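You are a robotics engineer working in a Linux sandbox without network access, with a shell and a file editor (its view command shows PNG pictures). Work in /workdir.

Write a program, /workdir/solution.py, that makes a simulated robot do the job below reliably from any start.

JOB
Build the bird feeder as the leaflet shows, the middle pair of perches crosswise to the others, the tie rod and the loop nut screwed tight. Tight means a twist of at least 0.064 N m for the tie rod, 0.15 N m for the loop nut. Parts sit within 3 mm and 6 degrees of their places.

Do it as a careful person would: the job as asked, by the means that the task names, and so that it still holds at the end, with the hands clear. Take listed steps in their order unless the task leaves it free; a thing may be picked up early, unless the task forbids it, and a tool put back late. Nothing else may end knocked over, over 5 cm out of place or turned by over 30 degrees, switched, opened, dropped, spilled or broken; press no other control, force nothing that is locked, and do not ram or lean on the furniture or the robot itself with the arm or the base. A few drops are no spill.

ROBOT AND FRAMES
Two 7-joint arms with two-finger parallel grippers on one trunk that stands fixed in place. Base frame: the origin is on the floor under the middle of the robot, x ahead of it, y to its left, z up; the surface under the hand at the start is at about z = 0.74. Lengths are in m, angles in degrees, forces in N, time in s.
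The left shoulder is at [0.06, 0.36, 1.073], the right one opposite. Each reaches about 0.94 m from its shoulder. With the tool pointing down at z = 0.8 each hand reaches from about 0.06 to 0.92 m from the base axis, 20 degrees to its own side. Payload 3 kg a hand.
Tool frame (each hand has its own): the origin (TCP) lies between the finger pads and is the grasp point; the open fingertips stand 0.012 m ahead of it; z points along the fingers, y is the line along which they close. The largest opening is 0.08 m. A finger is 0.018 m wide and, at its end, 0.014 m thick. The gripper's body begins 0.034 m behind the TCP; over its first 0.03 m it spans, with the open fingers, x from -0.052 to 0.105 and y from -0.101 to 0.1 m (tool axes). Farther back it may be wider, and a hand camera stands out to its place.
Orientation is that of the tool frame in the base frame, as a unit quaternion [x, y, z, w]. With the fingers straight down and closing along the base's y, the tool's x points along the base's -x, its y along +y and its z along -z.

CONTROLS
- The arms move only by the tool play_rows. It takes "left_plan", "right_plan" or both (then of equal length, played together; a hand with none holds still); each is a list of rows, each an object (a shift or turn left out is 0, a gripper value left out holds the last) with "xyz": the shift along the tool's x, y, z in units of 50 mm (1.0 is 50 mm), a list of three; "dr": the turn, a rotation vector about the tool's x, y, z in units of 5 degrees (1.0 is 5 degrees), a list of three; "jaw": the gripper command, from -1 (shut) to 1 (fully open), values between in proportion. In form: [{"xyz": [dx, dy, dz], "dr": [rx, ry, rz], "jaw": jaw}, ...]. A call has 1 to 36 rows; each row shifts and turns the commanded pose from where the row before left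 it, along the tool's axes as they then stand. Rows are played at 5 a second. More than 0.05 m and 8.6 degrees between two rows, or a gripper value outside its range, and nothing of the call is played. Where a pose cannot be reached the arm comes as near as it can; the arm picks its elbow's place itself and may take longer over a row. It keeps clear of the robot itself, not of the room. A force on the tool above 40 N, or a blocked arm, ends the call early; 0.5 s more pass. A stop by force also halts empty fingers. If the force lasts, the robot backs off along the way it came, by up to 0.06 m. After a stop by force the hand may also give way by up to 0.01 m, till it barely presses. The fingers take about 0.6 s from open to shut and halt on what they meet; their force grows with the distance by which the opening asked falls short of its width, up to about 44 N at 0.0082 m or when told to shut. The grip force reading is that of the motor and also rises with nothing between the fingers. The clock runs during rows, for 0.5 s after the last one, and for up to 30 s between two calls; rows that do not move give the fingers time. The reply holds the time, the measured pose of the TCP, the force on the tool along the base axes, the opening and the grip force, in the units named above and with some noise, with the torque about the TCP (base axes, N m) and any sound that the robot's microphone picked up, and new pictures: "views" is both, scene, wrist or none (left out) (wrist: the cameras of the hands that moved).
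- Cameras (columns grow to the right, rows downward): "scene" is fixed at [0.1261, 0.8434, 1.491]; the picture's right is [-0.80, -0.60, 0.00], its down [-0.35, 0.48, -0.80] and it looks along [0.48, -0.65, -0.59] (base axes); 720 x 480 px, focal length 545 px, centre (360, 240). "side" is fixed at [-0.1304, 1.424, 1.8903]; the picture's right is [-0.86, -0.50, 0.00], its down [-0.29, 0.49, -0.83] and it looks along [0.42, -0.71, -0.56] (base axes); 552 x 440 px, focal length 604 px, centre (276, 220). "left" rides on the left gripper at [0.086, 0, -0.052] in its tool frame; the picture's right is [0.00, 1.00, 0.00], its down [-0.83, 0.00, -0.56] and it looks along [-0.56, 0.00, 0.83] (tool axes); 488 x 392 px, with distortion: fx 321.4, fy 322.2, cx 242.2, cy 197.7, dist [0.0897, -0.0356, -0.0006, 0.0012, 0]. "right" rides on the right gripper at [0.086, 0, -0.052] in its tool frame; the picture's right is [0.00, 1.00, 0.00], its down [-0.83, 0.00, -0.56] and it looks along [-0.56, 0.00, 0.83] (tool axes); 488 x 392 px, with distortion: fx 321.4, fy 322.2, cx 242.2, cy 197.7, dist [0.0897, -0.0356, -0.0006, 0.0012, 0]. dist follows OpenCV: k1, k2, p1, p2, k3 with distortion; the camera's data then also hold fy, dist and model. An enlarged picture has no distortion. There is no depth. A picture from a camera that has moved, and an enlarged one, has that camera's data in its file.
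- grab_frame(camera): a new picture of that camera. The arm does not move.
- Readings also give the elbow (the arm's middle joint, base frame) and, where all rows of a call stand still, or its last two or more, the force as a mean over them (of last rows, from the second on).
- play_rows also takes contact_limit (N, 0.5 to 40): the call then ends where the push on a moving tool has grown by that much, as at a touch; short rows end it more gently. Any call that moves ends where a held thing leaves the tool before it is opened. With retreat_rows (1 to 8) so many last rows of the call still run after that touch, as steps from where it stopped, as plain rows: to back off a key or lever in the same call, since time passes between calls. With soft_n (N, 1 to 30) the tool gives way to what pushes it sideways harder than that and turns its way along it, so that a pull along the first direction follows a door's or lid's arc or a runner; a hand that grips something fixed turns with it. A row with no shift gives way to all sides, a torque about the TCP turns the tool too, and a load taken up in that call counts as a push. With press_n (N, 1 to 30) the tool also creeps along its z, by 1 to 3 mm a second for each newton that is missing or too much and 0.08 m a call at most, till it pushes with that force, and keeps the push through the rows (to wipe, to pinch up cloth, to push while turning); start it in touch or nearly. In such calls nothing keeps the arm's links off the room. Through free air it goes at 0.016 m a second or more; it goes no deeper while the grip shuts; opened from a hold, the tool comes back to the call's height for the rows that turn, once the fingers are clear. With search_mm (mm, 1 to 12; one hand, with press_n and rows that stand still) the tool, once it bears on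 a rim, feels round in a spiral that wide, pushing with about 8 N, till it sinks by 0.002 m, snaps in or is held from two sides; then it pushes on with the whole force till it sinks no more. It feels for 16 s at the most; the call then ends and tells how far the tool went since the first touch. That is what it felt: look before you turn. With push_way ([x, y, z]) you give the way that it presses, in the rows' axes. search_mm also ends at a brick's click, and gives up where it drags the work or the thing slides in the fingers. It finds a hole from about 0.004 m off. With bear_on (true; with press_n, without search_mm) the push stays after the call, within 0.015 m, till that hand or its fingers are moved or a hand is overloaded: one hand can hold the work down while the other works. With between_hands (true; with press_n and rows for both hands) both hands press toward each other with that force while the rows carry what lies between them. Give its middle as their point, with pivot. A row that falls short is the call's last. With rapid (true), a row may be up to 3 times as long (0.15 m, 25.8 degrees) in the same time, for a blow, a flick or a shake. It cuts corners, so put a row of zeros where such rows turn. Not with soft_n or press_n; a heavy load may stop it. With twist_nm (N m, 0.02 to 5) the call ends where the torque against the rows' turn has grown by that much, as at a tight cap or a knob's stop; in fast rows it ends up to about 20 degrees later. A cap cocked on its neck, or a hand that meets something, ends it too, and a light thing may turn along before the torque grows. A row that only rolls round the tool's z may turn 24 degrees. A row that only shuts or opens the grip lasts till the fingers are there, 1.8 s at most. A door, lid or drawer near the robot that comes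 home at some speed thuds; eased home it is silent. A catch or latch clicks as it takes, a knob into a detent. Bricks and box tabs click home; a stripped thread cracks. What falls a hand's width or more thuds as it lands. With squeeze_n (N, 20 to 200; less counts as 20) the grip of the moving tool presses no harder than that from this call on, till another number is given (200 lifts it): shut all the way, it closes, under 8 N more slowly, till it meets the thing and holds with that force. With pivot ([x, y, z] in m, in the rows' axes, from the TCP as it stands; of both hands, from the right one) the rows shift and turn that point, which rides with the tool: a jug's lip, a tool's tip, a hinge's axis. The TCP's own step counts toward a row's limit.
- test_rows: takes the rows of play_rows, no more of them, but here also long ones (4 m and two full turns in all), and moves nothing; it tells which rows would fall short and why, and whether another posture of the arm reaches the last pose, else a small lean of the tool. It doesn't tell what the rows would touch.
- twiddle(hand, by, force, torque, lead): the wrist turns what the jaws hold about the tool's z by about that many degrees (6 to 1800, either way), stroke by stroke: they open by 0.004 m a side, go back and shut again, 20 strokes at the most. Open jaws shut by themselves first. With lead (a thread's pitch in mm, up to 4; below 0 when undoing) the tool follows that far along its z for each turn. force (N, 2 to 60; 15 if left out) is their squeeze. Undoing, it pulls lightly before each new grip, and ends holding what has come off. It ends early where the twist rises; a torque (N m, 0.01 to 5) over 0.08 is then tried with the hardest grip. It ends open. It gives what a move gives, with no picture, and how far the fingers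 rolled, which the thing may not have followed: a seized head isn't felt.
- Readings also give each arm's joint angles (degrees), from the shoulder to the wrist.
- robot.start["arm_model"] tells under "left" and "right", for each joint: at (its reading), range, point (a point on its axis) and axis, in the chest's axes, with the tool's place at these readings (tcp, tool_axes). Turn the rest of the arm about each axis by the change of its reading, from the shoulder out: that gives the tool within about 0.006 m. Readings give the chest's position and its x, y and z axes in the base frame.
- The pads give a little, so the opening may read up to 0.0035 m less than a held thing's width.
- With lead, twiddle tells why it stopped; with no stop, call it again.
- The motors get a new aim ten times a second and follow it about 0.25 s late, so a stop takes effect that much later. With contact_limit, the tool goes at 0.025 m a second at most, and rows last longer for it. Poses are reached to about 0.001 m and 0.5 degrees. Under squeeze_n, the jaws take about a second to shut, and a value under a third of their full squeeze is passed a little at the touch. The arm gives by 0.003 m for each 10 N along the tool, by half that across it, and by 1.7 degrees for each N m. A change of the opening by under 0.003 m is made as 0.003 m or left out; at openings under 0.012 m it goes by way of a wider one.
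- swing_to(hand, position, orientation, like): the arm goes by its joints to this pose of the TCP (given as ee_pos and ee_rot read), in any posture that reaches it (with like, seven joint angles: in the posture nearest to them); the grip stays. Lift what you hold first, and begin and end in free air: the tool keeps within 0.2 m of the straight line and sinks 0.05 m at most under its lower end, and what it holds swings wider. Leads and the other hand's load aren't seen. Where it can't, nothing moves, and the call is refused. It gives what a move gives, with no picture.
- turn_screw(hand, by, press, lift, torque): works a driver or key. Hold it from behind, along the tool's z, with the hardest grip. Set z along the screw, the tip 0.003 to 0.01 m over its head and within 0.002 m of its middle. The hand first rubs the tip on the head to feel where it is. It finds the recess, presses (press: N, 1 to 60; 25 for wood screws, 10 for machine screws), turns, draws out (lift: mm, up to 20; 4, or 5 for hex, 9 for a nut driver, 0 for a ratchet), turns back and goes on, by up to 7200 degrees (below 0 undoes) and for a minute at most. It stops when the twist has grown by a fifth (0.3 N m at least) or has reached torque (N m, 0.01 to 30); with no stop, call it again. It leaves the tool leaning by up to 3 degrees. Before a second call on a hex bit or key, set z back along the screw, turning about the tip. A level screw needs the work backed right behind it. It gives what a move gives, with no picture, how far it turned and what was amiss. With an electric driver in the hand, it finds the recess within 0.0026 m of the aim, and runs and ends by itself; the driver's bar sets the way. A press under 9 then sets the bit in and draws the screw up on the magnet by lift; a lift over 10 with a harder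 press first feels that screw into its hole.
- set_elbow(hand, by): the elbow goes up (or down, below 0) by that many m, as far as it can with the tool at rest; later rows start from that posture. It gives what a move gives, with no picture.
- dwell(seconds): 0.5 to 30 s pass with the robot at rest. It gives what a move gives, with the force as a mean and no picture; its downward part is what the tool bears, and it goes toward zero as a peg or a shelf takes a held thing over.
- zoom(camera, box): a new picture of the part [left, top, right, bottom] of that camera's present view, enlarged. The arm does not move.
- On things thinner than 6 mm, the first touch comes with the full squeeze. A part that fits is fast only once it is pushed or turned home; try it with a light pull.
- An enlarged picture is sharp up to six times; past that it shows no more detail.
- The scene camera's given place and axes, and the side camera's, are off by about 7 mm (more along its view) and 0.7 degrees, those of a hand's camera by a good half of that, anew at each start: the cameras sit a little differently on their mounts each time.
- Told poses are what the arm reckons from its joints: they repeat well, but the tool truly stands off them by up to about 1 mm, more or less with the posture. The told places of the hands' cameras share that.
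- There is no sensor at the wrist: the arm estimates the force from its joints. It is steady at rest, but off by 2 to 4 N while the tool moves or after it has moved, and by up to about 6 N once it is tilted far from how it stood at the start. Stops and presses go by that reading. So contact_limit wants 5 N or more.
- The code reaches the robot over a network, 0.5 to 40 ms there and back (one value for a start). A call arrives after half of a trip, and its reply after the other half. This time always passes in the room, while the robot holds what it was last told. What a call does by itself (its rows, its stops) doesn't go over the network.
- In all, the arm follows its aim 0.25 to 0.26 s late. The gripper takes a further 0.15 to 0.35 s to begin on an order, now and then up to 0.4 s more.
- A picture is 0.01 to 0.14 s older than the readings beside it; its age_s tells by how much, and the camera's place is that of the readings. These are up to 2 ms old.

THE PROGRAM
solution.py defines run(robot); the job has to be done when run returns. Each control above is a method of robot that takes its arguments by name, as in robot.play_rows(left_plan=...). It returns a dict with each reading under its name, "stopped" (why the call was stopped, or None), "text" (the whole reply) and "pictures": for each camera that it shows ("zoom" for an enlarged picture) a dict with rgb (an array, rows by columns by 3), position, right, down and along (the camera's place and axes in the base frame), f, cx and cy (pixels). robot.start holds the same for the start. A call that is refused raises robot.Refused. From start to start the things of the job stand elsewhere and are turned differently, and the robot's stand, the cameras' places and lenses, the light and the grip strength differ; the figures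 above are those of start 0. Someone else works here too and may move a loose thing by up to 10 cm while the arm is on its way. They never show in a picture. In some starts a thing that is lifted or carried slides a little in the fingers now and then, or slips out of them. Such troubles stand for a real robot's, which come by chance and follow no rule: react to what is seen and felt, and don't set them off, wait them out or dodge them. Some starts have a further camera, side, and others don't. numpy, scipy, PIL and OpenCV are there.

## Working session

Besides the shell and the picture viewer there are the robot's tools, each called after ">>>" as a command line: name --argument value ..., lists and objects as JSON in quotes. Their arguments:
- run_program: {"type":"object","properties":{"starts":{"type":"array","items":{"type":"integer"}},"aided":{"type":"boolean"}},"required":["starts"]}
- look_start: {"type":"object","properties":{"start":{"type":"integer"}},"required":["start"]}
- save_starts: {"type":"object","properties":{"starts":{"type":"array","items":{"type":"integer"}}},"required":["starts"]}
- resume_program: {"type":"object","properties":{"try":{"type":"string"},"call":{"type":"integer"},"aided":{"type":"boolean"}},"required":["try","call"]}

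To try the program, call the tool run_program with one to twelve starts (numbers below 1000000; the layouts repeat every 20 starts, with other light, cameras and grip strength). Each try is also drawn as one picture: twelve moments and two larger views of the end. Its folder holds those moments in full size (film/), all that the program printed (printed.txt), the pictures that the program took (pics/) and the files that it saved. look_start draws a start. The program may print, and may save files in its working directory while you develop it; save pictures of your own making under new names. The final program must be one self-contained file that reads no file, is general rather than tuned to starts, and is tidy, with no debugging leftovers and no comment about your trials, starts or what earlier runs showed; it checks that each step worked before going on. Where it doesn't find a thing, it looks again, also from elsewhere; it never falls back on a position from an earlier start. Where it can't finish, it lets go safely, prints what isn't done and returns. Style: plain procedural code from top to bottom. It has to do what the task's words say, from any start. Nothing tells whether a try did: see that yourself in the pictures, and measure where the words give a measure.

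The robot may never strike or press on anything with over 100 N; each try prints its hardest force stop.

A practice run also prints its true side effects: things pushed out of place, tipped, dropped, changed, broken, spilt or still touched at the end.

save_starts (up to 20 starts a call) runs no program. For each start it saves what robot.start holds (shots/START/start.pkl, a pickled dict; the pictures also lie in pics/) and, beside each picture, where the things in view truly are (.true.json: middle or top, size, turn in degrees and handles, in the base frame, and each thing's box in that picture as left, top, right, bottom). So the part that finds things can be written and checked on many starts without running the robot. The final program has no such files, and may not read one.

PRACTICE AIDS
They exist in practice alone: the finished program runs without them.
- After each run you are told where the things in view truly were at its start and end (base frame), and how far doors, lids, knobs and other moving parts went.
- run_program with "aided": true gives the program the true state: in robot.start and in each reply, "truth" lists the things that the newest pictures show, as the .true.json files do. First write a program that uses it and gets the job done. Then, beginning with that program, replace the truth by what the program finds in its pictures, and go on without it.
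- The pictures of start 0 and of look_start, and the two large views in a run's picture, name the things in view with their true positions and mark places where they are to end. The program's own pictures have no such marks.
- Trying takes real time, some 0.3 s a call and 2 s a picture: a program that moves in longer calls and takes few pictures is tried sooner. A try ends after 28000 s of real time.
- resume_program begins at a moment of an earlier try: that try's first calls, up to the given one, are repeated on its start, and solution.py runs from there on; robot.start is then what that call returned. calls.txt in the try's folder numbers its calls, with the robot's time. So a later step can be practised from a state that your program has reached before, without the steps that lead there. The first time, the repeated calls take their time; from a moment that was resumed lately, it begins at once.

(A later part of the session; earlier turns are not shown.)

```bash
cd /workdir && cat src/50_edges.py src/60_look.py
```

```text
# ---------------------------------------------------------------- fitting shapes to the edges in a picture

NOTHING = np.zeros((0, 3, 3))


def project(view, points):
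    """Pixels and depths of points of the base frame."""
    local = (np.asarray(points) - view["pose"][:3, 3]) @ view["pose"][:3, :3]
    depth = np.maximum(local[..., 2], 0.005)
    return view["f"] * local[..., :2] / depth[..., None] + view["centre"], depth


def point_at(view, pixel, height):
    """Where the ray through a pixel meets a level plane."""
    ray = view["pose"][:3, :3] @ np.append((np.asarray(pixel) - view["centre"]) / view["f"], 1.0)
    return view["pose"][:3, 3] + ray * (height - view["pose"][2, 3]) / min(ray[2], -0.05)


def inside(view, pixels, margin=0):
    return np.all((pixels >= margin) & (pixels <= view["size"] - 1 - margin), axis=-1)


def hidden(view, points, triangles):
    """Which points lie behind one of the triangles."""
    pixels, depth = project(view, points)
    corner, corner_depth = project(view, triangles)
    side, other = corner[:, 1] - corner[:, 0], corner[:, 2] - corner[:, 0]
    area = side[:, 0] * other[:, 1] - side[:, 1] * other[:, 0]
    keep = ((area < -1e-6) & np.all(corner.max(1) >= pixels.min(0), 1) & np.all(corner.min(1) <= pixels.max(0), 1)
            & (corner_depth.min(1) > 0.005))
    corner, near, side, other, area = corner[keep], 1 / corner_depth[keep], side[keep], other[keep], area[keep]
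    x, y = pixels[:, :1] - corner[:, 0, 0], pixels[:, 1:] - corner[:, 0, 1]
    u, v = (x * other[:, 1] - y * other[:, 0]) / area, (y * side[:, 0] - x * side[:, 1]) / area
    nearness = near[:, 0] + u * (near[:, 1] - near[:, 0]) + v * (near[:, 2] - near[:, 0])
    return np.any((u >= 0) & (v >= 0) & (u + v <= 1) & (nearness * (depth[:, None] - 0.0008) > 1), axis=1)


def edge_samples(view, shape, place, others=NOTHING, count=350):
    """Points along the edges of a shape that the view shows, and the edges' directions, in the shape's frame."""
    eye = apply(inverse(place), view["pose"][:3, 3])
    facing = np.sum(shape["normals"] * unit(eye - shape["ends"].mean(1))[:, None], 2)
    outline = facing[:, 0] * facing[:, 1] < 0
    ends = shape["ends"][outline | (shape["crease"] & (facing.min(1) > 0.1))]
    seen = project(view, apply(place, ends))[0]
    length = np.minimum(np.linalg.norm(seen[:, 1] - seen[:, 0], axis=1), 600) + 1e-9
    total = np.cumsum(length)
    along = np.arange(0.5, min(2 * count, total[-1])) / min(2 * count, total[-1]) * total[-1]
    index = np.minimum(np.searchsorted(total, along), len(ends) - 1)
    direction = ends[index, 1] - ends[index, 0]
    points, direction = ends[index, 1] - direction * ((total[index] - along) / length[index])[:, None], unit(direction)
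    keep = inside(view, project(view, apply(place, points))[0], 3)
    if keep.any():
        triangles = np.concatenate([apply(place, shape["triangles"]), view["screens"], others])
        keep[keep] = ~hidden(view, apply(place, points[keep]), triangles)
    return points[keep], direction[keep]


def edge_normals(view, place, points, directions):
    pixels = project(view, apply(place, points))[0]
    along = unit(project(view, apply(place, points + directions * 1e-4))[0] - pixels)
    return pixels, along[:, ::-1] * [1, -1]


def edge_strength(view, pixels, normals):
    """How clearly (0 to 1) the picture has an edge with these normals at these pixels."""
    if "slopes" not in view:
        image = cv2.GaussianBlur(np.sqrt(view["rgb"].astype(np.float32) + 10) * 22, (0, 0), 1.0)
        slopes = [cv2.Sobel(image, cv2.CV_32F, *order, ksize=3) / 8 for order in ((1, 0), (0, 1))]
        view["slopes"] = slopes
        view["grain"] = max(0.25, float(np.median(np.linalg.norm(slopes[0], axis=2))))
    x, y = pixels[..., 0].astype(np.float32), pixels[..., 1].astype(np.float32)
    dx, dy = (cv2.remap(slope, x, y, cv2.INTER_LINEAR) for slope in view["slopes"])
    nx, ny = normals[:, 0, None, None], normals[:, 1, None, None]
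    across = np.linalg.norm(dx * nx + dy * ny, axis=-1) - 0.7 * np.linalg.norm(dx * ny - dy * nx, axis=-1)
    across = np.maximum(across - view["grain"], 0)
    return across / (across + 3 * view["grain"] + 1.5)


def match_edges(view, pixels, normals, reach):
    """For each point the offset along its normal to the likeliest edge within reach, and that edge's strength."""
    steps = np.arange(-int(2 * reach) - 4, int(2 * reach) + 5) * 0.5
    strength = edge_strength(view, pixels[:, None] + normals[:, None] * steps[:, None], normals)
    before, here, after = strength[:, :-2], strength[:, 1:-1], strength[:, 2:]
    merit = here * ((here > before) & (here >= after)) * np.exp(-(steps[1:-1] / reach) ** 2)
    best = (np.arange(len(pixels)), merit.argmax(1))
    fine = 0.25 * (after[best] - before[best]) / np.maximum(2 * here[best] - before[best] - after[best], 1e-6)
    return steps[1:-1][best[1]] + np.clip(fine, -0.25, 0.25), here[best] * (merit[best] > 0)


def edge_slopes(view, place, points, normals):
    """How far (pixels) each edge moves with a shift and a turn (base axes, about the place's origin)."""
    world = apply(place, points)
    local = (world - view["pose"][:3, 3]) @ view["pose"][:3, :3]
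    slope = np.column_stack([normals, -np.sum(normals * local[:, :2], 1) / local[:, 2]]) * view["f"] / local[:, 2:]
    slope = slope @ view["pose"][:3, :3].T
    return np.hstack([slope, np.cross(world - place[:3, 3], slope)])


def rough_offsets(view, pixels, normals, slopes, reach):
    """Offsets that lay the points best on edges: a slide within reach, and the two likeliest changes of outline."""
    pitch = max(1.5, reach / 11)
    steps = np.arange(-round(reach / pitch), round(reach / pitch) + 1) * pitch
    slides = np.stack(np.meshgrid(steps, steps), -1).reshape(-1, 2)
    slopes = slopes - normals @ np.linalg.lstsq(normals, slopes, rcond=None)[0]
    modes, sizes = np.linalg.svd(slopes, full_matrices=False)[:2]
    counts = np.minimum((sizes[:2] / np.sqrt(len(pixels)) * 0.8).astype(int), (5, 3))
    every, best = slice(None, None, 1 + len(pixels) // 130), (-1.0, None)
    for steps in np.ndindex(*(2 * counts + 1)):
        amounts = (steps - counts) * 1.7 / (counts + 0.5)
        offsets = modes[:, :2] @ (sizes[:2] * amounts)
        score = edge_strength(view, (pixels + normals * offsets[:, None])[every, None] + slides, normals[every]).mean(0)
        score *= 1 - 0.15 * np.sum(slides ** 2, 1) / reach ** 2 - 0.03 * amounts @ amounts
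        if score.max() > best[0]:
            best = (score.max(), offsets + normals @ slides[score.argmax()])
    return best[1]


def edge_equations(view, place, points, directions, reach):
    """Weighted equations for the shift and turn that lay each point on the likeliest edge within reach."""
    pixels, normals = edge_normals(view, place, points, directions)
    offsets, strength = match_edges(view, pixels, normals, reach)
    scale = np.sqrt(strength / (1 + (offsets / (0.4 * reach)) ** 2) * 40 / max(len(points), 150)) / max(0.3 * reach, 0.5)
    return edge_slopes(view, place, points, normals) * scale[:, None], offsets * scale


def rough_equations(view, place, points, directions, basis, search):
    pixels, normals = edge_normals(view, place, points, directions)
    slopes = edge_slopes(view, place, points, normals)
    reach = max(search * view["f"] / project(view, apply(place, points))[1].mean(), 2.0)
    scale = 5 / np.sqrt(max(len(points), 150))
    return slopes * scale, rough_offsets(view, pixels, normals, slopes @ basis, reach) * scale


def fit_edges(views, shape, guess, spread, search, axes=np.eye(3), others=NOTHING):
    """The pose near the guess whose edges the views show, and the share of the edges that were found.

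    spread: how far the guess may be off along (m) and about (degrees) the base's axes, or the given ones.
    search: how far (m) from the guess the edges are looked for. others: triangles that may hide edges.
    """
    basis = np.kron(np.eye(2), axes) * np.r_[spread[:3], np.radians(spread[3:])]
    amounts, place, found = np.zeros(6), guess, 0.0
    for stage in (None, 5.0, 3.5, 2.5, 1.8):
        samples = [(view, *edge_samples(view, shape, place, others)) for view in views]
        samples = [sample for sample in samples if len(sample[1]) >= 12]
        if not samples:
            return guess, 0.0
        for _ in range(3 if stage else 1):
            equations = [edge_equations(view, place, *edges, stage) if stage
                         else rough_equations(view, place, *edges, basis, search) for view, *edges in samples]
            matrix, offsets = np.vstack([e[0] for e in equations]) @ basis, np.concatenate([e[1] for e in equations])
            amounts = amounts + np.linalg.solve(matrix.T @ matrix + np.eye(6), matrix.T @ offsets - amounts)
            change = basis @ amounts
            place = pose(guess[:3, 3] + change[:3], twist(change)[:3, :3] @ guess[:3, :3])
    matches = [match_edges(view, *edge_normals(view, place, points, directions), 1.5)
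               for view, points, directions in samples]
    found = np.mean(np.concatenate([(np.abs(offset) < 1.2) & (strength > 0.2) for offset, strength in matches]))
    return place, float(found)


# ---------------------------------------------------------------- looking with the hand cameras

SEEN = 0.33         # the share of a thing's edges that a picture has to show


def view_from(hand, place):
    """What a hand's camera takes in with the tool at a pose, without a picture."""
    focal, centre, size = STATE["lens", hand]
    fingers = [(frame, half + (2 * MM, 0, 3 * MM)) for frame, half in hand_boxes(gap(hand))[:6]]
    return {"pose": place @ CAMERA @ STATE["mount", hand], "f": focal, "centre": centre, "size": size, "hand": hand,
            "screens": apply(place, box_triangles(fingers))}


def photograph(robot, hand, points=None):
    """A view without distortion from a hand's camera: of all that it sees, or enlarged round some points."""
    view = view_from(hand, tool_pose(hand))
    size = view["size"]
    middle, half = size / 2, size / 2
    if points is not None:
        pixels = project(view, points)[0]
        low, high = np.clip(pixels.min(0), 0, size), np.clip(pixels.max(0), 0, size)
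        half = size / 2 * np.clip(np.max((high - low + 24) / size) * 1.15, 0.22, 1.0)
        middle = np.clip((low + high) / 2, half, size - half)
    picture = robot.zoom(camera=hand, box=np.r_[middle - half, middle + half].tolist())["pictures"]["zoom"]
    axes = Rotation.from_matrix(np.array([picture["right"], picture["down"], picture["along"]]).T).as_matrix()
    told = pose(picture["position"], axes)
    view.update(rgb=picture["rgb"], f=picture["f"], centre=np.array([picture["cx"], picture["cy"]]) - 0.5,
                size=np.array(picture["rgb"].shape[1::-1]), told=told, pose=told @ STATE["mount", hand])
    return view


def corners_of(things):
    return np.concatenate([apply(thing["pose"], SHAPES[thing["kind"]]["corners"]) for thing in things])


def joined(things, frame):
    """The shapes of some things as one, in a frame."""
    parts = [(SHAPES[thing["kind"]], inverse(frame) @ thing["pose"]) for thing in things]
    return {"triangles": np.concatenate([apply(place, shape["triangles"]) for shape, place in parts]),
            "ends": np.concatenate([apply(place, shape["ends"]) for shape, place in parts]),
            "normals": np.concatenate([shape["normals"] @ place[:3, :3].T for shape, place in parts]),
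            "crease": np.concatenate([shape["crease"] for shape, _ in parts])}


def measure(views, things, frame, spread, search):
    """The motion that takes some things, as one, to where the views show them, and the share of edges found.

    spread: how far (mm, degrees) they may be off along and about the frame's axes. search: in mm.
    """
    others = triangles_of(t for t in STATE["things"] if not any(t is thing for thing in things))
    place, share = fit_edges(views, joined(things, frame), frame, np.multiply(spread, [MM] * 3 + [1] * 3), search * MM,
                             frame[:3, :3], others)
    return place @ inverse(frame), share


def move_things(things, motion):
    for thing in things:
        thing["pose"] = motion @ thing["pose"]


def free_hands(point):
    """The empty hands, the one nearer to a point first."""
    return [hand for hand in (HANDS if point[1] > 0 else HANDS[::-1]) if not held_by(hand)]


def look_at(robot, hands, point, distances, tilts, yaws=range(0, 360, 30), away_from=()):
    """Brings a camera to face a point with nothing high in between, unlike some earlier views; gives its hand."""
    tools = [shift(*point) @ place @ shift(*-(CAMERA @ (0, 0, distance, 1))[:3])
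             for distance in distances for tilt in tilts for place in (tool(yaw, tilt) for yaw in yaws)]
    tree = surroundings()
    choices = []
    for hand in hands:
        for cost, number, goal in workable(hand, [[place] for place in tools], hand_boxes(gap(hand)), tree, 0.02):
            eye = (tools[number] @ CAMERA)[:3, 3]
            sight = np.linspace(point + 0.07 * unit(eye - point), eye, 20)
            cost += 2 * (tree.query(sight)[0].min() < 0.02)
            cost += sum(4 * (unit(eye - point) @ unit(view["pose"][:3, 3] - point) > 0.88) for view in away_from)
            choices.append((0.5 * cost + 2 * detour(hand, goal) + 0.6 * hands.index(hand), hand, goal))
    for _, hand, goal in sorted(choices, key=lambda choice: choice[0])[:4]:
        try:
            travel(robot, hand, goal)
            return hand
        except Hitch as hitch:
            print("Looking from elsewhere:", hitch)
    raise Hitch("no camera can be brought to look there")


def sweep(robot, offset=(0.0, 0.0)):
    """Wide views of the whole table."""
    views = []
    for hand in free_hands((0, 1)):
        side = 1 if hand == "left" else -1
        set_opening(robot, hand, 0.079)
        for x, y in ((0.68, 0.14), (0.68, 0.42), (0.38, 0.46), (0.38, 0.14)):
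            try:
                look_at(robot, [hand], np.array([x + offset[0], side * (y + offset[1]), TABLE]), (0.5,), (-28, -14),
                        range(0, 360, 45))
                views.append(photograph(robot, hand))
            except Hitch as hitch:
                print("A view is left out:", hitch)
    return views


def calibrate(hand, views, dish):
    """Finds how the camera sits on its mount, and where the dish is, from views of the dish; tells if they agree."""
    prior = np.diag(1 / np.r_[0.003, 0.003, 0.007, np.radians([0.3] * 3), 0.02, 0.02, 0.0005, np.radians([0.05, 0.05, 5])])
    amounts, guess = np.zeros(12), dish["pose"]
    for size in (0.008, 0.002):
        rows, values = [prior], [-prior @ amounts]
        for view in views:
            place, share = fit_edges([view], SHAPES["dish"], dish["pose"], (size, size, 1.3 * size, 1, 1, 3), 1.7 * size)
            if share < 0.5:
                continue
            matrix = edge_equations(view, place, *edge_samples(view, SHAPES["dish"], place), 1.8)[0]
            spread = np.linalg.inv(matrix.T @ matrix + np.eye(6)) + np.diag(np.r_[[0.0004] * 3, [0.002] * 3] ** 2)
            weights = np.linalg.cholesky(np.linalg.inv(spread)).T
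            axes, lever = view["pose"][:3, :3], np.cross(np.eye(3), place[:3, 3] - view["pose"][:3, 3])
            rows.append(weights @ np.block([[-axes, lever @ axes, np.eye(3), np.zeros((3, 3))],
                                            [np.zeros((3, 3)), -axes, np.zeros((3, 3)), np.eye(3)]]))
            values.append(weights @ np.r_[place[:3, 3] - dish["pose"][:3, 3],
                                          rotation_vector(place[:3, :3] @ dish["pose"][:3, :3].T)])
        matrix, offsets = np.vstack(rows), np.concatenate(values)
        change = np.linalg.lstsq(matrix, offsets, rcond=None)[0]
        amounts = amounts + change
        STATE["mount", hand] = twist(amounts[:6])
        dish["pose"] = pose(guess[:3, 3] + amounts[6:9], twist(amounts[6:])[:3, :3] @ guess[:3, :3])
        for view in views:
            view["pose"] = view["told"] @ STATE["mount", hand]
    return len(rows) > 3 and np.abs(matrix @ change - offsets).max() < 6


def level(place):
    """The pose of a thing that stands upright on the table."""
    return shift(*place[:2, 3], TABLE) @ turn("z", heading(place))


def calibrate_on_dish(robot, hand):
    for _ in range(3):
        dish = find(robot, "dish")[0]
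        STATE["mount", hand], dish["pose"], views = np.eye(4), level(dish["pose"]), []
        for yaw, tilt, distance in ((0, -30, 0.33), (90, -5, 0.19), (180, -34, 0.2), (270, -5, 0.19), (0, 10, 0.17)):
            try:
                look_at(robot, [hand], dish["pose"][:3, 3] + 0.02 * UP, (distance, distance + 0.06), (tilt, tilt - 15),
                        (yaw - 30, yaw, yaw + 30))
                views.append(photograph(robot, hand, corners_of([dish])))
            except Hitch as hitch:
                print("A view is left out:", hitch)
        if calibrate(hand, views, dish):
            dish["pose"] = level(dish["pose"])
            return
        STATE["mount", hand] = np.eye(4)
        forget(dish)
    raise Hitch(f"the {hand} camera's views of the dish don't agree")


def find(robot, kind):
    """The loose things of a kind; if none is known, the table is searched, from other places each time."""
    for offset in ((0.0, 0.0), (-0.08, 0.1), (0.08, -0.1), None):
        things = [thing for thing in things_of(kind) if not thing.get("built")]
        if things:
            return things
        if offset:
            for view in sweep(robot, offset):
                update_things(view)
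    raise Hitch(f"no {kind} is to be seen")


def look_closely(robot, thing, views=()):
    """Looks anew, from near by, at what lies where a loose thing was seen."""
    middle = middle_of(thing["kind"], thing["pose"])
    distance = 0.19 + 1.2 * SHAPES[thing["kind"]]["radius"]
    hand = look_at(robot, free_hands(middle), middle, (distance, distance + 0.05), (-20, -5), away_from=views)
    set_opening(robot, hand, 0.079)
    view = photograph(robot, hand)
    for near in loose_things():
        if np.linalg.norm(middle_of(near["kind"], near["pose"]) - middle) < 0.025:
            forget(near)
    update_things(view)
    for near in loose_things():
        if np.linalg.norm(middle_of(near["kind"], near["pose"]) - middle) < 0.06:
            near["views"] = [view]


def survey(robot):
    """Finds the leaflet, the rack and the parts, from high over them all, and calibrates the cameras."""
    views = []
    for offset in ((0.0, 0.0), (0.07, -0.08), (-0.07, 0.08)):
        views += sweep(robot, offset)
        if not things_of("leaflet"):
            find_leaflet(views)
        if not things_of("rack"):
            find_rack(views)
        if things_of("leaflet") and things_of("rack"):
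            break
    for view in views:
        update_things(view)
    STATE["floor"] = TABLE + 0.055
    for hand in HANDS[::-1]:
        calibrate_on_dish(robot, hand)
    max(things_of("dish"), key=lambda dish: dish["score"])["built"] = True
    for view in views:
        view["pose"] = view["told"] @ STATE["mount", view["hand"]]
    for rack in things_of("rack"):
        rack["pose"] = level(fit_edges(views, SHAPES["rack"], rack["pose"], (0.01, 0.01, 0.001, 0.2, 0.2, 3), 0.012)[0])
        things_of("rod")[0]["pose"] = rack["pose"] @ shift(z=0.004)
    for thing in loose_things():
        forget(thing)
    for view in views:
        update_things(view)
    STATE["floor"] = TABLE + 0.0015
    STATE["area"] = Delaunay([thing["pose"][:2, 3] for thing in STATE["things"] if thing["kind"] != "leaflet"])


def begin(robot):
    STATE.clear()
    STATE.update(things=[], now=robot.start, floor=TABLE + ROD_TOP + 0.02, wall=1.0)
    set_up_arms(robot.start)
    for hand, side in (("left", 1), ("right", -1)):
        picture = robot.start["pictures"][hand]
        STATE["lens", hand] = picture["f"], np.array([picture["cx"], picture["cy"]]), np.array(picture["rgb"].shape[1::-1])
        STATE["mount", hand] = np.eye(4)
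        STATE["home", hand] = reach_paths(hand, [[shift(0.33, 0.58 * side, 1.17) @ tool(0)]], surroundings())[0][0]
```

```bash
cd /workdir && cat src/55_find.py; cat dev.py mk.py build.sh ed.py
```

```text
# ---------------------------------------------------------------- finding things by their colour and outline

def trend(brightness, tint):
    """The usual tint at each brightness, as a curve."""
    terms = np.vander(brightness / 100, 3, increasing=True)
    factors = np.array([np.median(tint), 0, 0])
    for _ in range(6):
        weighted = terms.T / (1 + ((tint - terms @ factors) / 4) ** 2)
        factors = np.linalg.solve(weighted @ terms + np.diag([0, 0.002, 0.002]) * weighted[0].sum(), weighted @ tint)
    levels = np.linspace(*np.percentile(brightness, [1, 99]), 12)
    return levels, np.vander(levels / 100, 3, increasing=True) @ factors


def colour_masks(view):
    """The pixels that are greener, more golden, more orange, paler or much darker than the table's wood."""
    if "masks" not in view:
        red, green, blue = cv2.GaussianBlur(view["rgb"].astype(np.float32), (0, 0), 0.7).transpose(2, 0, 1)
        tints, richness = (red - green, green - blue), (green - blue) / (green + 20)
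        wood = (tints[0] > 3) & (tints[0] < 1.6 * tints[1]) & (richness > 0.12) & (richness < 0.6)
        key = ("wood", view["hand"])
        if key not in STATE or wood.mean() > 0.45:
            wood &= np.abs(richness / np.percentile(richness[wood], 60) - 1) < 0.35
            STATE[key] = [trend(green[wood][::7], tint[wood][::7]) for tint in tints], np.median(green[wood])
        curves, level = STATE[key]
        redness, yellowness = ((tint - np.interp(green, *curve)) / level for tint, curve in zip(tints, curves))
        greenish = (redness < -0.1) & (red < 0.87 * green)
        view["masks"] = {"green": greenish, "gold": (yellowness > 0.15) & (yellowness > redness) & ~greenish,
                         "orange": (redness > 0.15) & (redness > yellowness),
                         "pale": (yellowness < -0.09) & ~greenish & (green > 0.55 * level),
                         "dark": (green < 0.35 * level) & ~greenish}
    return view["masks"]


def paint(view, triangles, size=None, origin=0):
    """The pixels that the triangles cover, in the whole picture or in a window of it."""
    canvas = np.zeros(view["rgb"].shape[:2] if size is None else size[::-1], np.uint8)
    pixels, depth = project(view, triangles)
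    side, other = pixels[:, 1] - pixels[:, 0], pixels[:, 2] - pixels[:, 0]
    facing = (side[:, 0] * other[:, 1] < side[:, 1] * other[:, 0]) & (depth.min(1) > 0.005)
    for corners in np.clip((pixels[facing] - origin) * 16, -2e5, 2e5).astype(np.int32):
        cv2.fillConvexPoly(canvas, corners, 1, cv2.LINE_8, 4)
    return canvas


def grow(mask, pixels):
    return cv2.dilate(mask.astype(np.uint8), cv2.getStructuringElement(cv2.MORPH_ELLIPSE, (2 * pixels + 1,) * 2))


def middle_of(kind, place):
    return apply(place, SHAPES[kind]["middle"])


def triangles_of(things):
    return np.concatenate([NOTHING] + [apply(t["pose"], SHAPES[t["kind"]]["triangles"]) for t in things])


def covered(view, things):
    """The pixels taken by the fingers and by these things."""
    return (grow(paint(view, view["screens"]), 9) | grow(paint(view, triangles_of(things)), 3)) > 0


def read_mask(view, mask, points):
    """The mask's values where points show, and whether they show."""
    pixels = project(view, points)[0]
    shown = inside(view, pixels)
    pixels = np.where(shown[..., None], pixels + 0.5, 0).astype(int)
    return mask[pixels[..., 1], pixels[..., 0]] & shown, shown


def share_in_view(view, kind, place, unknown):
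    return read_mask(view, ~unknown, apply(place, SHAPES[kind]["cloud"][::3]))[0].mean()


def match_outline(view, kind, place, unknown, reach):
    """Slides a part's outline over its colour by up to reach pixels; gives the best overlap (0 to 1) and pose."""
    masks = colour_masks(view)
    pixels = project(view, apply(place, SHAPES[kind]["corners"]))[0]
    rim = int(np.clip(np.ptp(pixels, axis=0).max() / 14, 2, 8))
    origin = np.floor(np.maximum(pixels.min(0), -300)).astype(int) - rim
    size = np.ceil(np.minimum(pixels.max(0), 800)).astype(int) + rim + 1 - origin
    if size.min() < 3:
        return 0.0, place
    body = paint(view, apply(place, SHAPES[kind]["triangles"]), size, origin)
    around = grow(body, rim) - grow(body, 1)
    known = ~(unknown | masks["dark"]) if COLOURS[kind] == "green" else ~unknown
    window = np.float32([[1, 0, reach - origin[0]], [0, 1, reach - origin[1]]])
    seen, known = (cv2.warpAffine(image.view(np.uint8), window, tuple(map(int, size + 2 * reach)))
                   for image in (masks[COLOURS[kind]] & known, known))
    within, shown, beside = (cv2.matchTemplate(image, template, cv2.TM_CCORR)
                             for image, template in ((seen, body), (known, body), (seen, around)))
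    score = within / (shown + 0.25 * (int(body.sum()) - shown) + 1.5 * beside + 1)
    row, column = np.unravel_index(score.argmax(), score.shape)
    middle = middle_of(kind, place)
    moved = point_at(view, project(view, middle)[0] + (column - reach, row - reach), middle[2])
    return float(score.max()), shift(*(moved - middle)) @ place


def propose(view, kind, pixel, unknown, reach):
    """Likely poses of a part that shows near a pixel, as (overlap, pose): two for each way in which it can lie."""
    proposals = []
    for rest in RESTS[kind]:
        span = 360 // min(len(SYMMETRIES[kind]), 4) if abs(rest[2, 2]) > 0.999 else 360
        matches = []
        for yaw in range(0, 1 if kind == "cone" and span < 360 else span, 4 if kind == "rod" else 12):
            place = turn("z", yaw) @ rest
            middle = middle_of(kind, place)
            matches.append(match_outline(view, kind, shift(*(point_at(view, pixel, middle[2]) - middle)) @ place,
                                         unknown, reach))
        peaks = [match for k, match in enumerate(matches)
                 if match[0] >= max(matches[k - 1][0], matches[(k + 1) % len(matches)][0])]
        proposals += [match_outline(view, kind, place, unknown, reach // 2 + 1)
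                      for _, place in sorted(peaks, key=lambda match: -match[0])[:2]]
    return proposals


def in_rack(kind, point):
    """The pose of a perch in the rack's hole nearest to a point, if there is one near."""
    places = [rack["pose"] @ shift((48 + 36 * k) * MM, 0, 22 * MM) @ turn("z", 90) @ turn("y", 2)
              for rack in things_of("rack") for k in range(6) if kind == "perch"]
    return [place for place in places if np.linalg.norm(middle_of(kind, place) - point) < 0.02]


def over_table(point):
    return 0.17 < point[0] < STATE["wall"] and abs(point[1]) < 0.8


def fit_on_table(view, kind, guess):
    return fit_edges([view], SHAPES[kind], guess, (0.006, 0.006, 0.001, 0.5, 0.5, 8), 0.004)


def explain_patch(view, colour, pixel, extent, unknown):
    """The part that best explains a coloured patch that is extent pixels long, with its score."""
    length = extent * project(view, point_at(view, pixel, TABLE))[1] / view["f"]
    proposals = []
    for kind in NUMBERS:
        if COLOURS[kind] == colour and 0.8 < length / SHAPES[kind]["radius"] < 8:
            proposals += [(*match, kind) for match in propose(view, kind, pixel, unknown, int(0.4 * extent) + 2)]
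            for place in in_rack(kind, point_at(view, pixel, TABLE + 0.027)):
                overlap, place = match_outline(view, kind, place, unknown, 6)
                proposals.append((overlap + 0.2, place, kind))
    best = {"score": 0.0}
    for overlap, place, kind in sorted(proposals, key=lambda proposal: -proposal[0])[:4]:
        if overlap > 0.45 and share_in_view(view, kind, place, unknown) > 0.6:
            place, share = fit_on_table(view, kind, place)
            score = share * (overlap + match_outline(view, kind, place, unknown, 1)[0]) / 2
            if score > best["score"]:
                best = {"kind": kind, "pose": place, "score": score}
    return best


def update_things(view, colours=("green", "orange", "gold", "pale")):
    """Drops the loose parts that a wide view doesn't show where they were, and adds those it shows anew."""
    masks = colour_masks(view)
    for thing in loose_things():
        kind, depth = thing["kind"], project(view, thing["pose"][:3, 3])[1]
        unknown = covered(view, [t for t in STATE["things"] if t is not thing and t["kind"] != "rack"])
        if share_in_view(view, kind, thing["pose"], unknown) > 0.6:
            overlap, place = match_outline(view, kind, thing["pose"], unknown, int(0.008 * view["f"] / depth))
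            place, share = fit_on_table(view, kind, place if overlap > 0.5 else thing["pose"])
            if share * overlap < 0.25 and (share < 0.5 or overlap < 0.15):
                forget(thing)
            elif share * overlap > 0.8 * thing["score"]:
                thing.update(pose=place, score=share * overlap)
    for colour in colours:
        tried = np.zeros_like(masks[colour])
        for _ in range(16):
            unknown = covered(view, [thing for thing in STATE["things"] if thing["kind"] != "rack"])
            free = cv2.morphologyEx((masks[colour] & ~unknown & ~tried).view(np.uint8), cv2.MORPH_OPEN, np.ones((2, 2)))
            _, labels, stats, centres = cv2.connectedComponentsWithStats(free)
            spots = [point_at(view, centre, TABLE) for centre in np.nan_to_num(centres)]
            areas = [stats[k, 4] * (project(view, spot)[1] / view["f"]) ** 2 * (k > 0 and over_table(spot))
                     for k, spot in enumerate(spots)]
            patch = int(np.argmax(areas))
            if areas[patch] < 0.0002:
                break
            best = explain_patch(view, colour, centres[patch], stats[patch, 2:4].max(), unknown)
            if best["score"] > 0.33 and over_table(best["pose"][:3, 3]):
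                STATE["things"].append(best)
            else:
                tried |= labels == patch


def find_leaflet(views):
    """Finds the leaflet as a pale board with wood beyond its lower edge and its sides; the wall is just behind."""
    yaws, spots = range(-32, 33, 4), [(x, y, TABLE) for x in np.arange(0.5, 1.0, 0.012) for y in np.arange(-0.7, 0.7, 0.02)]
    places = np.tile(np.array([turn("z", yaw) for yaw in yaws]), (len(spots), 1, 1))
    places[:, :3, 3] = np.repeat(spots, len(yaws), axis=0)
    probes = [((0, y, 0.017), (-0.008, y, -0.006)) for y in (-0.18, -0.06, 0.06, 0.18)]
    probes += [((0, 0.195 * side, z), (0, 0.23 * side, z)) for side in (1, -1) for z in (0.025, 0.06)]
    total, count = np.zeros((2, len(probes), len(places)))
    for view in views:
        pale, free = colour_masks(view)["pale"], ~covered(view, [])
        for k, probe in enumerate(probes):
            on, off = (places[:, :3, :3] @ point + places[:, :3, 3] for point in apply(LEANING, probe))
            shown = read_mask(view, free, on)[0] & read_mask(view, free, off)[0]
            total[k] += shown & read_mask(view, pale, on)[0] & ~read_mask(view, pale, off)[0]
            count[k] += shown
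    score = np.mean(total / (count + 0.5), axis=0)
    if score.max() > 0.42:
        place = fit_edges(views, SHAPES["leaflet"], places[score.argmax()], (0.01, 0.01, 0.003, 0.1, 1, 3), 0.012)[0]
        STATE["things"].append({"kind": "leaflet", "pose": place, "fixed": True, "score": score.max()})
        STATE["wall"] = place[0, 3] + 0.25


def row_of_holes(view):
    """The best row of six dark or golden spots, spaced as the rack's holes are: its score and its middle's pose."""
    masks, green = colour_masks(view), view["rgb"][..., 1]
    spots = (masks["gold"] | (green < 0.62 * cv2.medianBlur(green, 15))) & ~covered(view, [])
    pitch = 0.002
    points = np.stack(np.meshgrid(np.arange(0.15, 1.0, pitch), np.arange(-0.8, 0.8, pitch), [TABLE + 0.025],
                                  indexing="ij"), -1)[:, :, 0]
    spot = read_mask(view, spots, points)[0].astype(np.float32)
    bare = read_mask(view, ~(spots | masks["pale"] | masks["green"] | masks["dark"]), points)[0].astype(np.float32)
    spot, bare = cv2.blur(grow(spot, 1).astype(np.float32), (3, 3)), cv2.blur(bare, (3, 3))
    best = (-1.0, None)
    for yaw in range(0, 180, 2):
        way = turn("z", yaw)[:2, 0] * 0.018 / pitch
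        score = sum(np.roll(spot if k % 2 else 0.5 * bare, tuple(np.round(-k * way).astype(int)), (0, 1))
                    for k in range(-6, 7)) / 9.5
        if score.max() > best[0]:
            best = (score.max(), shift(*points.reshape(-1, 3)[score.argmax(), :2], TABLE) @ turn("z", yaw))
    return best


def find_rack(views):
    """Finds the rack by its holes and tells its ends apart by its edges; the tie rod stands in one of them."""
    rows = sorted(((*row_of_holes(view), view) for view in views), key=lambda row: -row[0])
    fits = []
    for _, middle, view in rows[:3]:
        for yaw in (*range(-12, 13, 3), *range(168, 193, 3)):
            place = middle @ turn("z", yaw) @ shift(-0.138)
            for search in (0.045, 0.004):
                place, share = fit_edges([view], SHAPES["rack"], place, (search, search, 0.001, 0.2, 0.2, 3), search)
            fits.append((place, share * share_in_view(view, "rack", place, covered(view, [])) ** 0.5))
    place, share = max(fits, key=lambda fit: fit[1])
    if share > 0.42:
        STATE["things"].append({"kind": "rack", "pose": place, "fixed": True, "score": share})
        STATE["things"].append({"kind": "rod", "pose": place @ shift(z=0.004), "standing": True, "score": share})


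def things_of(kind):
    return [thing for thing in STATE["things"] if thing["kind"] == kind]


def loose_things():
    return [thing for thing in STATE["things"] if not any(map(thing.get, ("fixed", "standing", "built", "hand")))]


def built_things():
    return [thing for thing in STATE["things"] if thing.get("built")]


def forget(thing):
    STATE["things"] = [other for other in STATE["things"] if other is not thing]


import pickle, glob, sys, os, time, json
for f in sorted(glob.glob('/workdir/src/*.py')): exec(compile(open(f).read(),f,'exec'))
from mont import mont
np.set_printoptions(precision=4,suppress=True,linewidth=160)
def loadraw(p): return pickle.load(open(p+'.pkl','rb'))
def rawview(p):
    c=loadraw(p); A=np.array([c['right'],c['down'],c['along']]).T; U,_,V=np.linalg.svd(A)
    return dict(rgb=c['rgb'],f=c['f'],centre=np.array([c['cx'],c['cy']])-0.5,pose=pose(c['position'],U@V),raw=c)
def draw(view,items,scale=2,screens=NOTHING):
    im=cv2.resize(view['rgb'][:,:,::-1].copy(),None,fx=scale,fy=scale,interpolation=cv2.INTER_CUBIC)
    for shape,place in items:
        pts,_=edge_samples(view,shape,place,screens,count=400)
        for u in project(view,apply(place,pts))[0]: cv2.circle(im,tuple(np.round(((u+0.5)*scale-0.5)*16).astype(int).tolist()),14,(255,0,255),-1,cv2.LINE_AA,4)
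    return im
def sview(p):
    c=loadraw(p); v=rawview(p); r=c['read']
    if 'dist' in c:
        K=np.array([[c['f'],0,c['cx']-.5],[0,c['fy'],c['cy']-.5],[0,0,1]]); K2=K.copy(); K2[0,0]=K2[1,1]=v['f']=c['f']*1.05
        v['rgb']=cv2.undistort(c['rgb'],K,np.array(c['dist'],float),None,K2)
    T={h:pose(r[h+'_ee_pos'],Rotation.from_quat(r[h+'_ee_rot']).as_matrix()) for h in HANDS}
    h=min(HANDS,key=lambda h:np.linalg.norm((T[h]@CAMERA)[:3,3]-v['pose'][:3,3])); v['hand']=h; v['wide']=v['f']<450; v['tool']=T[h]
    v['screens']=apply(T[h],box_triangles(hand_boxes(r[h+'_finger_gap'])[:4])); return v
def truth(n):
    T={}
    for f in glob.glob(f'shots/{n}/pics/*.true.json'):
        for t in json.load(open(f))['things']: T[t['name'],tuple(t['centre'])]=t
    return list(T.values())
NAMES={'feeder dish':'dish','tie rod':'rod','perch':'perch','seed tube':'tube','port block':'block','seed cone':'cone','feeder roof':'roof','loop nut':'nut'}
def true_thing(t):
    k=NAMES[t['name']]; R=turn('z',t['yaw'])@(turn('x',180) if t['tilt']>150 else turn('y',t['tilt']) if k=='perch' else np.eye(4))
    return dict(kind=k,pose=shift(*t['centre'])@R@shift(*-SHAPES[k]['middle']),score=1.0)
def true_world(n):
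    STATE.clear(); STATE['floor']=TABLE+.0015; st=pickle.load(open(f'shots/{n}/start.pkl','rb')); set_up_arms(st)
    STATE['things']=[true_thing(t) for t in truth(n)]; rod=things_of('rod')[0]; rod['standing']=True
    yaw=[heading(p['pose']) for p in things_of('perch') if lean_of(p['pose'])<3]; yaw=np.degrees(np.angle(np.sum(np.exp(1j*np.radians(yaw)))))-90
    STATE['things'].append(dict(kind='rack',fixed=True,pose=shift(*rod['pose'][:2,3],TABLE)@turn('z',yaw)))
    x=max(max(t['pose'][0,3] for t in STATE['things'] if t['pose'][1,3]>0.05)+0.06,rod['pose'][0,3]+0.08)
    STATE['things'].append(dict(kind='leaflet',fixed=True,pose=shift(x,0.3,TABLE))); STATE['wall']=x+0.25
    return st
def load(run,n):
    d=pickle.load(open(f'runs/{run}/v{n:03d}.pkl','rb')); v=d['view']; v['rgb']=cv2.imdecode(v['rgb'],1)
    STATE.clear(); STATE.update(d['state']); v['truth']=d['truth']; v['size']=np.array(v['rgb'].shape[1::-1]); return v
import sys,pickle,zlib,base64,subprocess
run,cp,dev=sys.argv[1:4]; raw=open(f'runs/{run}/cp_{cp}.pkl','rb').read()
open('v/cp.py','w').write('CP = "%s"\n'%base64.b64encode(zlib.compress(raw,9)).decode())
subprocess.run(['./build.sh','tail.py','v/cp.py',dev]); print('resume',run,'call',pickle.loads(raw)[1])
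#!/bin/bash
# build.sh [dev files...]: src/*.py (+ dev files) -> solution.py
cd /workdir; cat src/*.py "$@" > solution.py; python3 -m py_compile solution.py && wc -l solution.py
def sub(p,a,b):
    p='/workdir/src/'+p if not p.startswith('/') else p
    s=open(p).read(); assert a in s,(p,a); open(p,'w').write(s.replace(a,b,1))
def between_(p,a,b,new):
    p='/workdir/src/'+p; s=open(p).read(); i=s.index(a); j=s.index(b,i) if b else len(s); open(p,'w').write(s[:i]+new+s[j:])
```

```bash
cd /workdir && ls runs/018_start9 | head -50; sed -n 55,70p runs/018_start9/calls.txt | cut -c1-330; echo; tail -8 runs/018_start8/calls.txt | cut -c1-330; ls runs/018_start8/film; ls runs
```

```text
calls.txt
cp_fail.pkl
cp_s0.pkl
film
film.png
log.txt
pics
printed.txt
solution.py
v001.pkl
v002.pkl
v003.pkl
v004.pkl
v005.pkl
v006.pkl
v007.pkl
v008.pkl
v009.pkl
v010.pkl
v011.pkl
v012.pkl
v013.pkl
v014.pkl
v015.pkl
v016.pkl
v017.pkl
v018.pkl
v019.pkl
v020.pkl
v021.pkl
v022.pkl
55 115.5 s play_rows
56 116.4 s play_rows
57 117.1 s play_rows
58 117.8 s play_rows
59 118.8 s play_rows
60 120.0 s play_rows
61 121.3 s play_rows
62 127.2 s play_rows
63 128.8 s play_rows
64 130.8 s swing_to

91 227.7 s play_rows
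92 235.9 s swing_to
93 237.4 s play_rows
94 241.8 s play_rows
95 243.4 s play_rows
96 251.5 s swing_to
97 254.0 s play_rows
98 257.6 s play_rows
00_0s.png
01_11s.png
02_50s.png
03_63s.png
04_88s.png
05_101s.png
06_125s.png
07_141s.png
08_157s.png
09_189s.png
10_236s.png
11_258s.png
002_start0
003_start0
004_start0
005_start0
006_start0
007_start0
008_start0
009_start0
010_start0
011_start0
012_start0
013_start0
014_start10
014_start11
014_start15
014_start18
014_start19
014_start2
014_start6
014_start8
014_start9
015_start0
015_start10
015_start2
015_start6
015_start8
016_start0
016_start2
016_start8
017_start0
018_start1
018_start2
018_start8
018_start9
```

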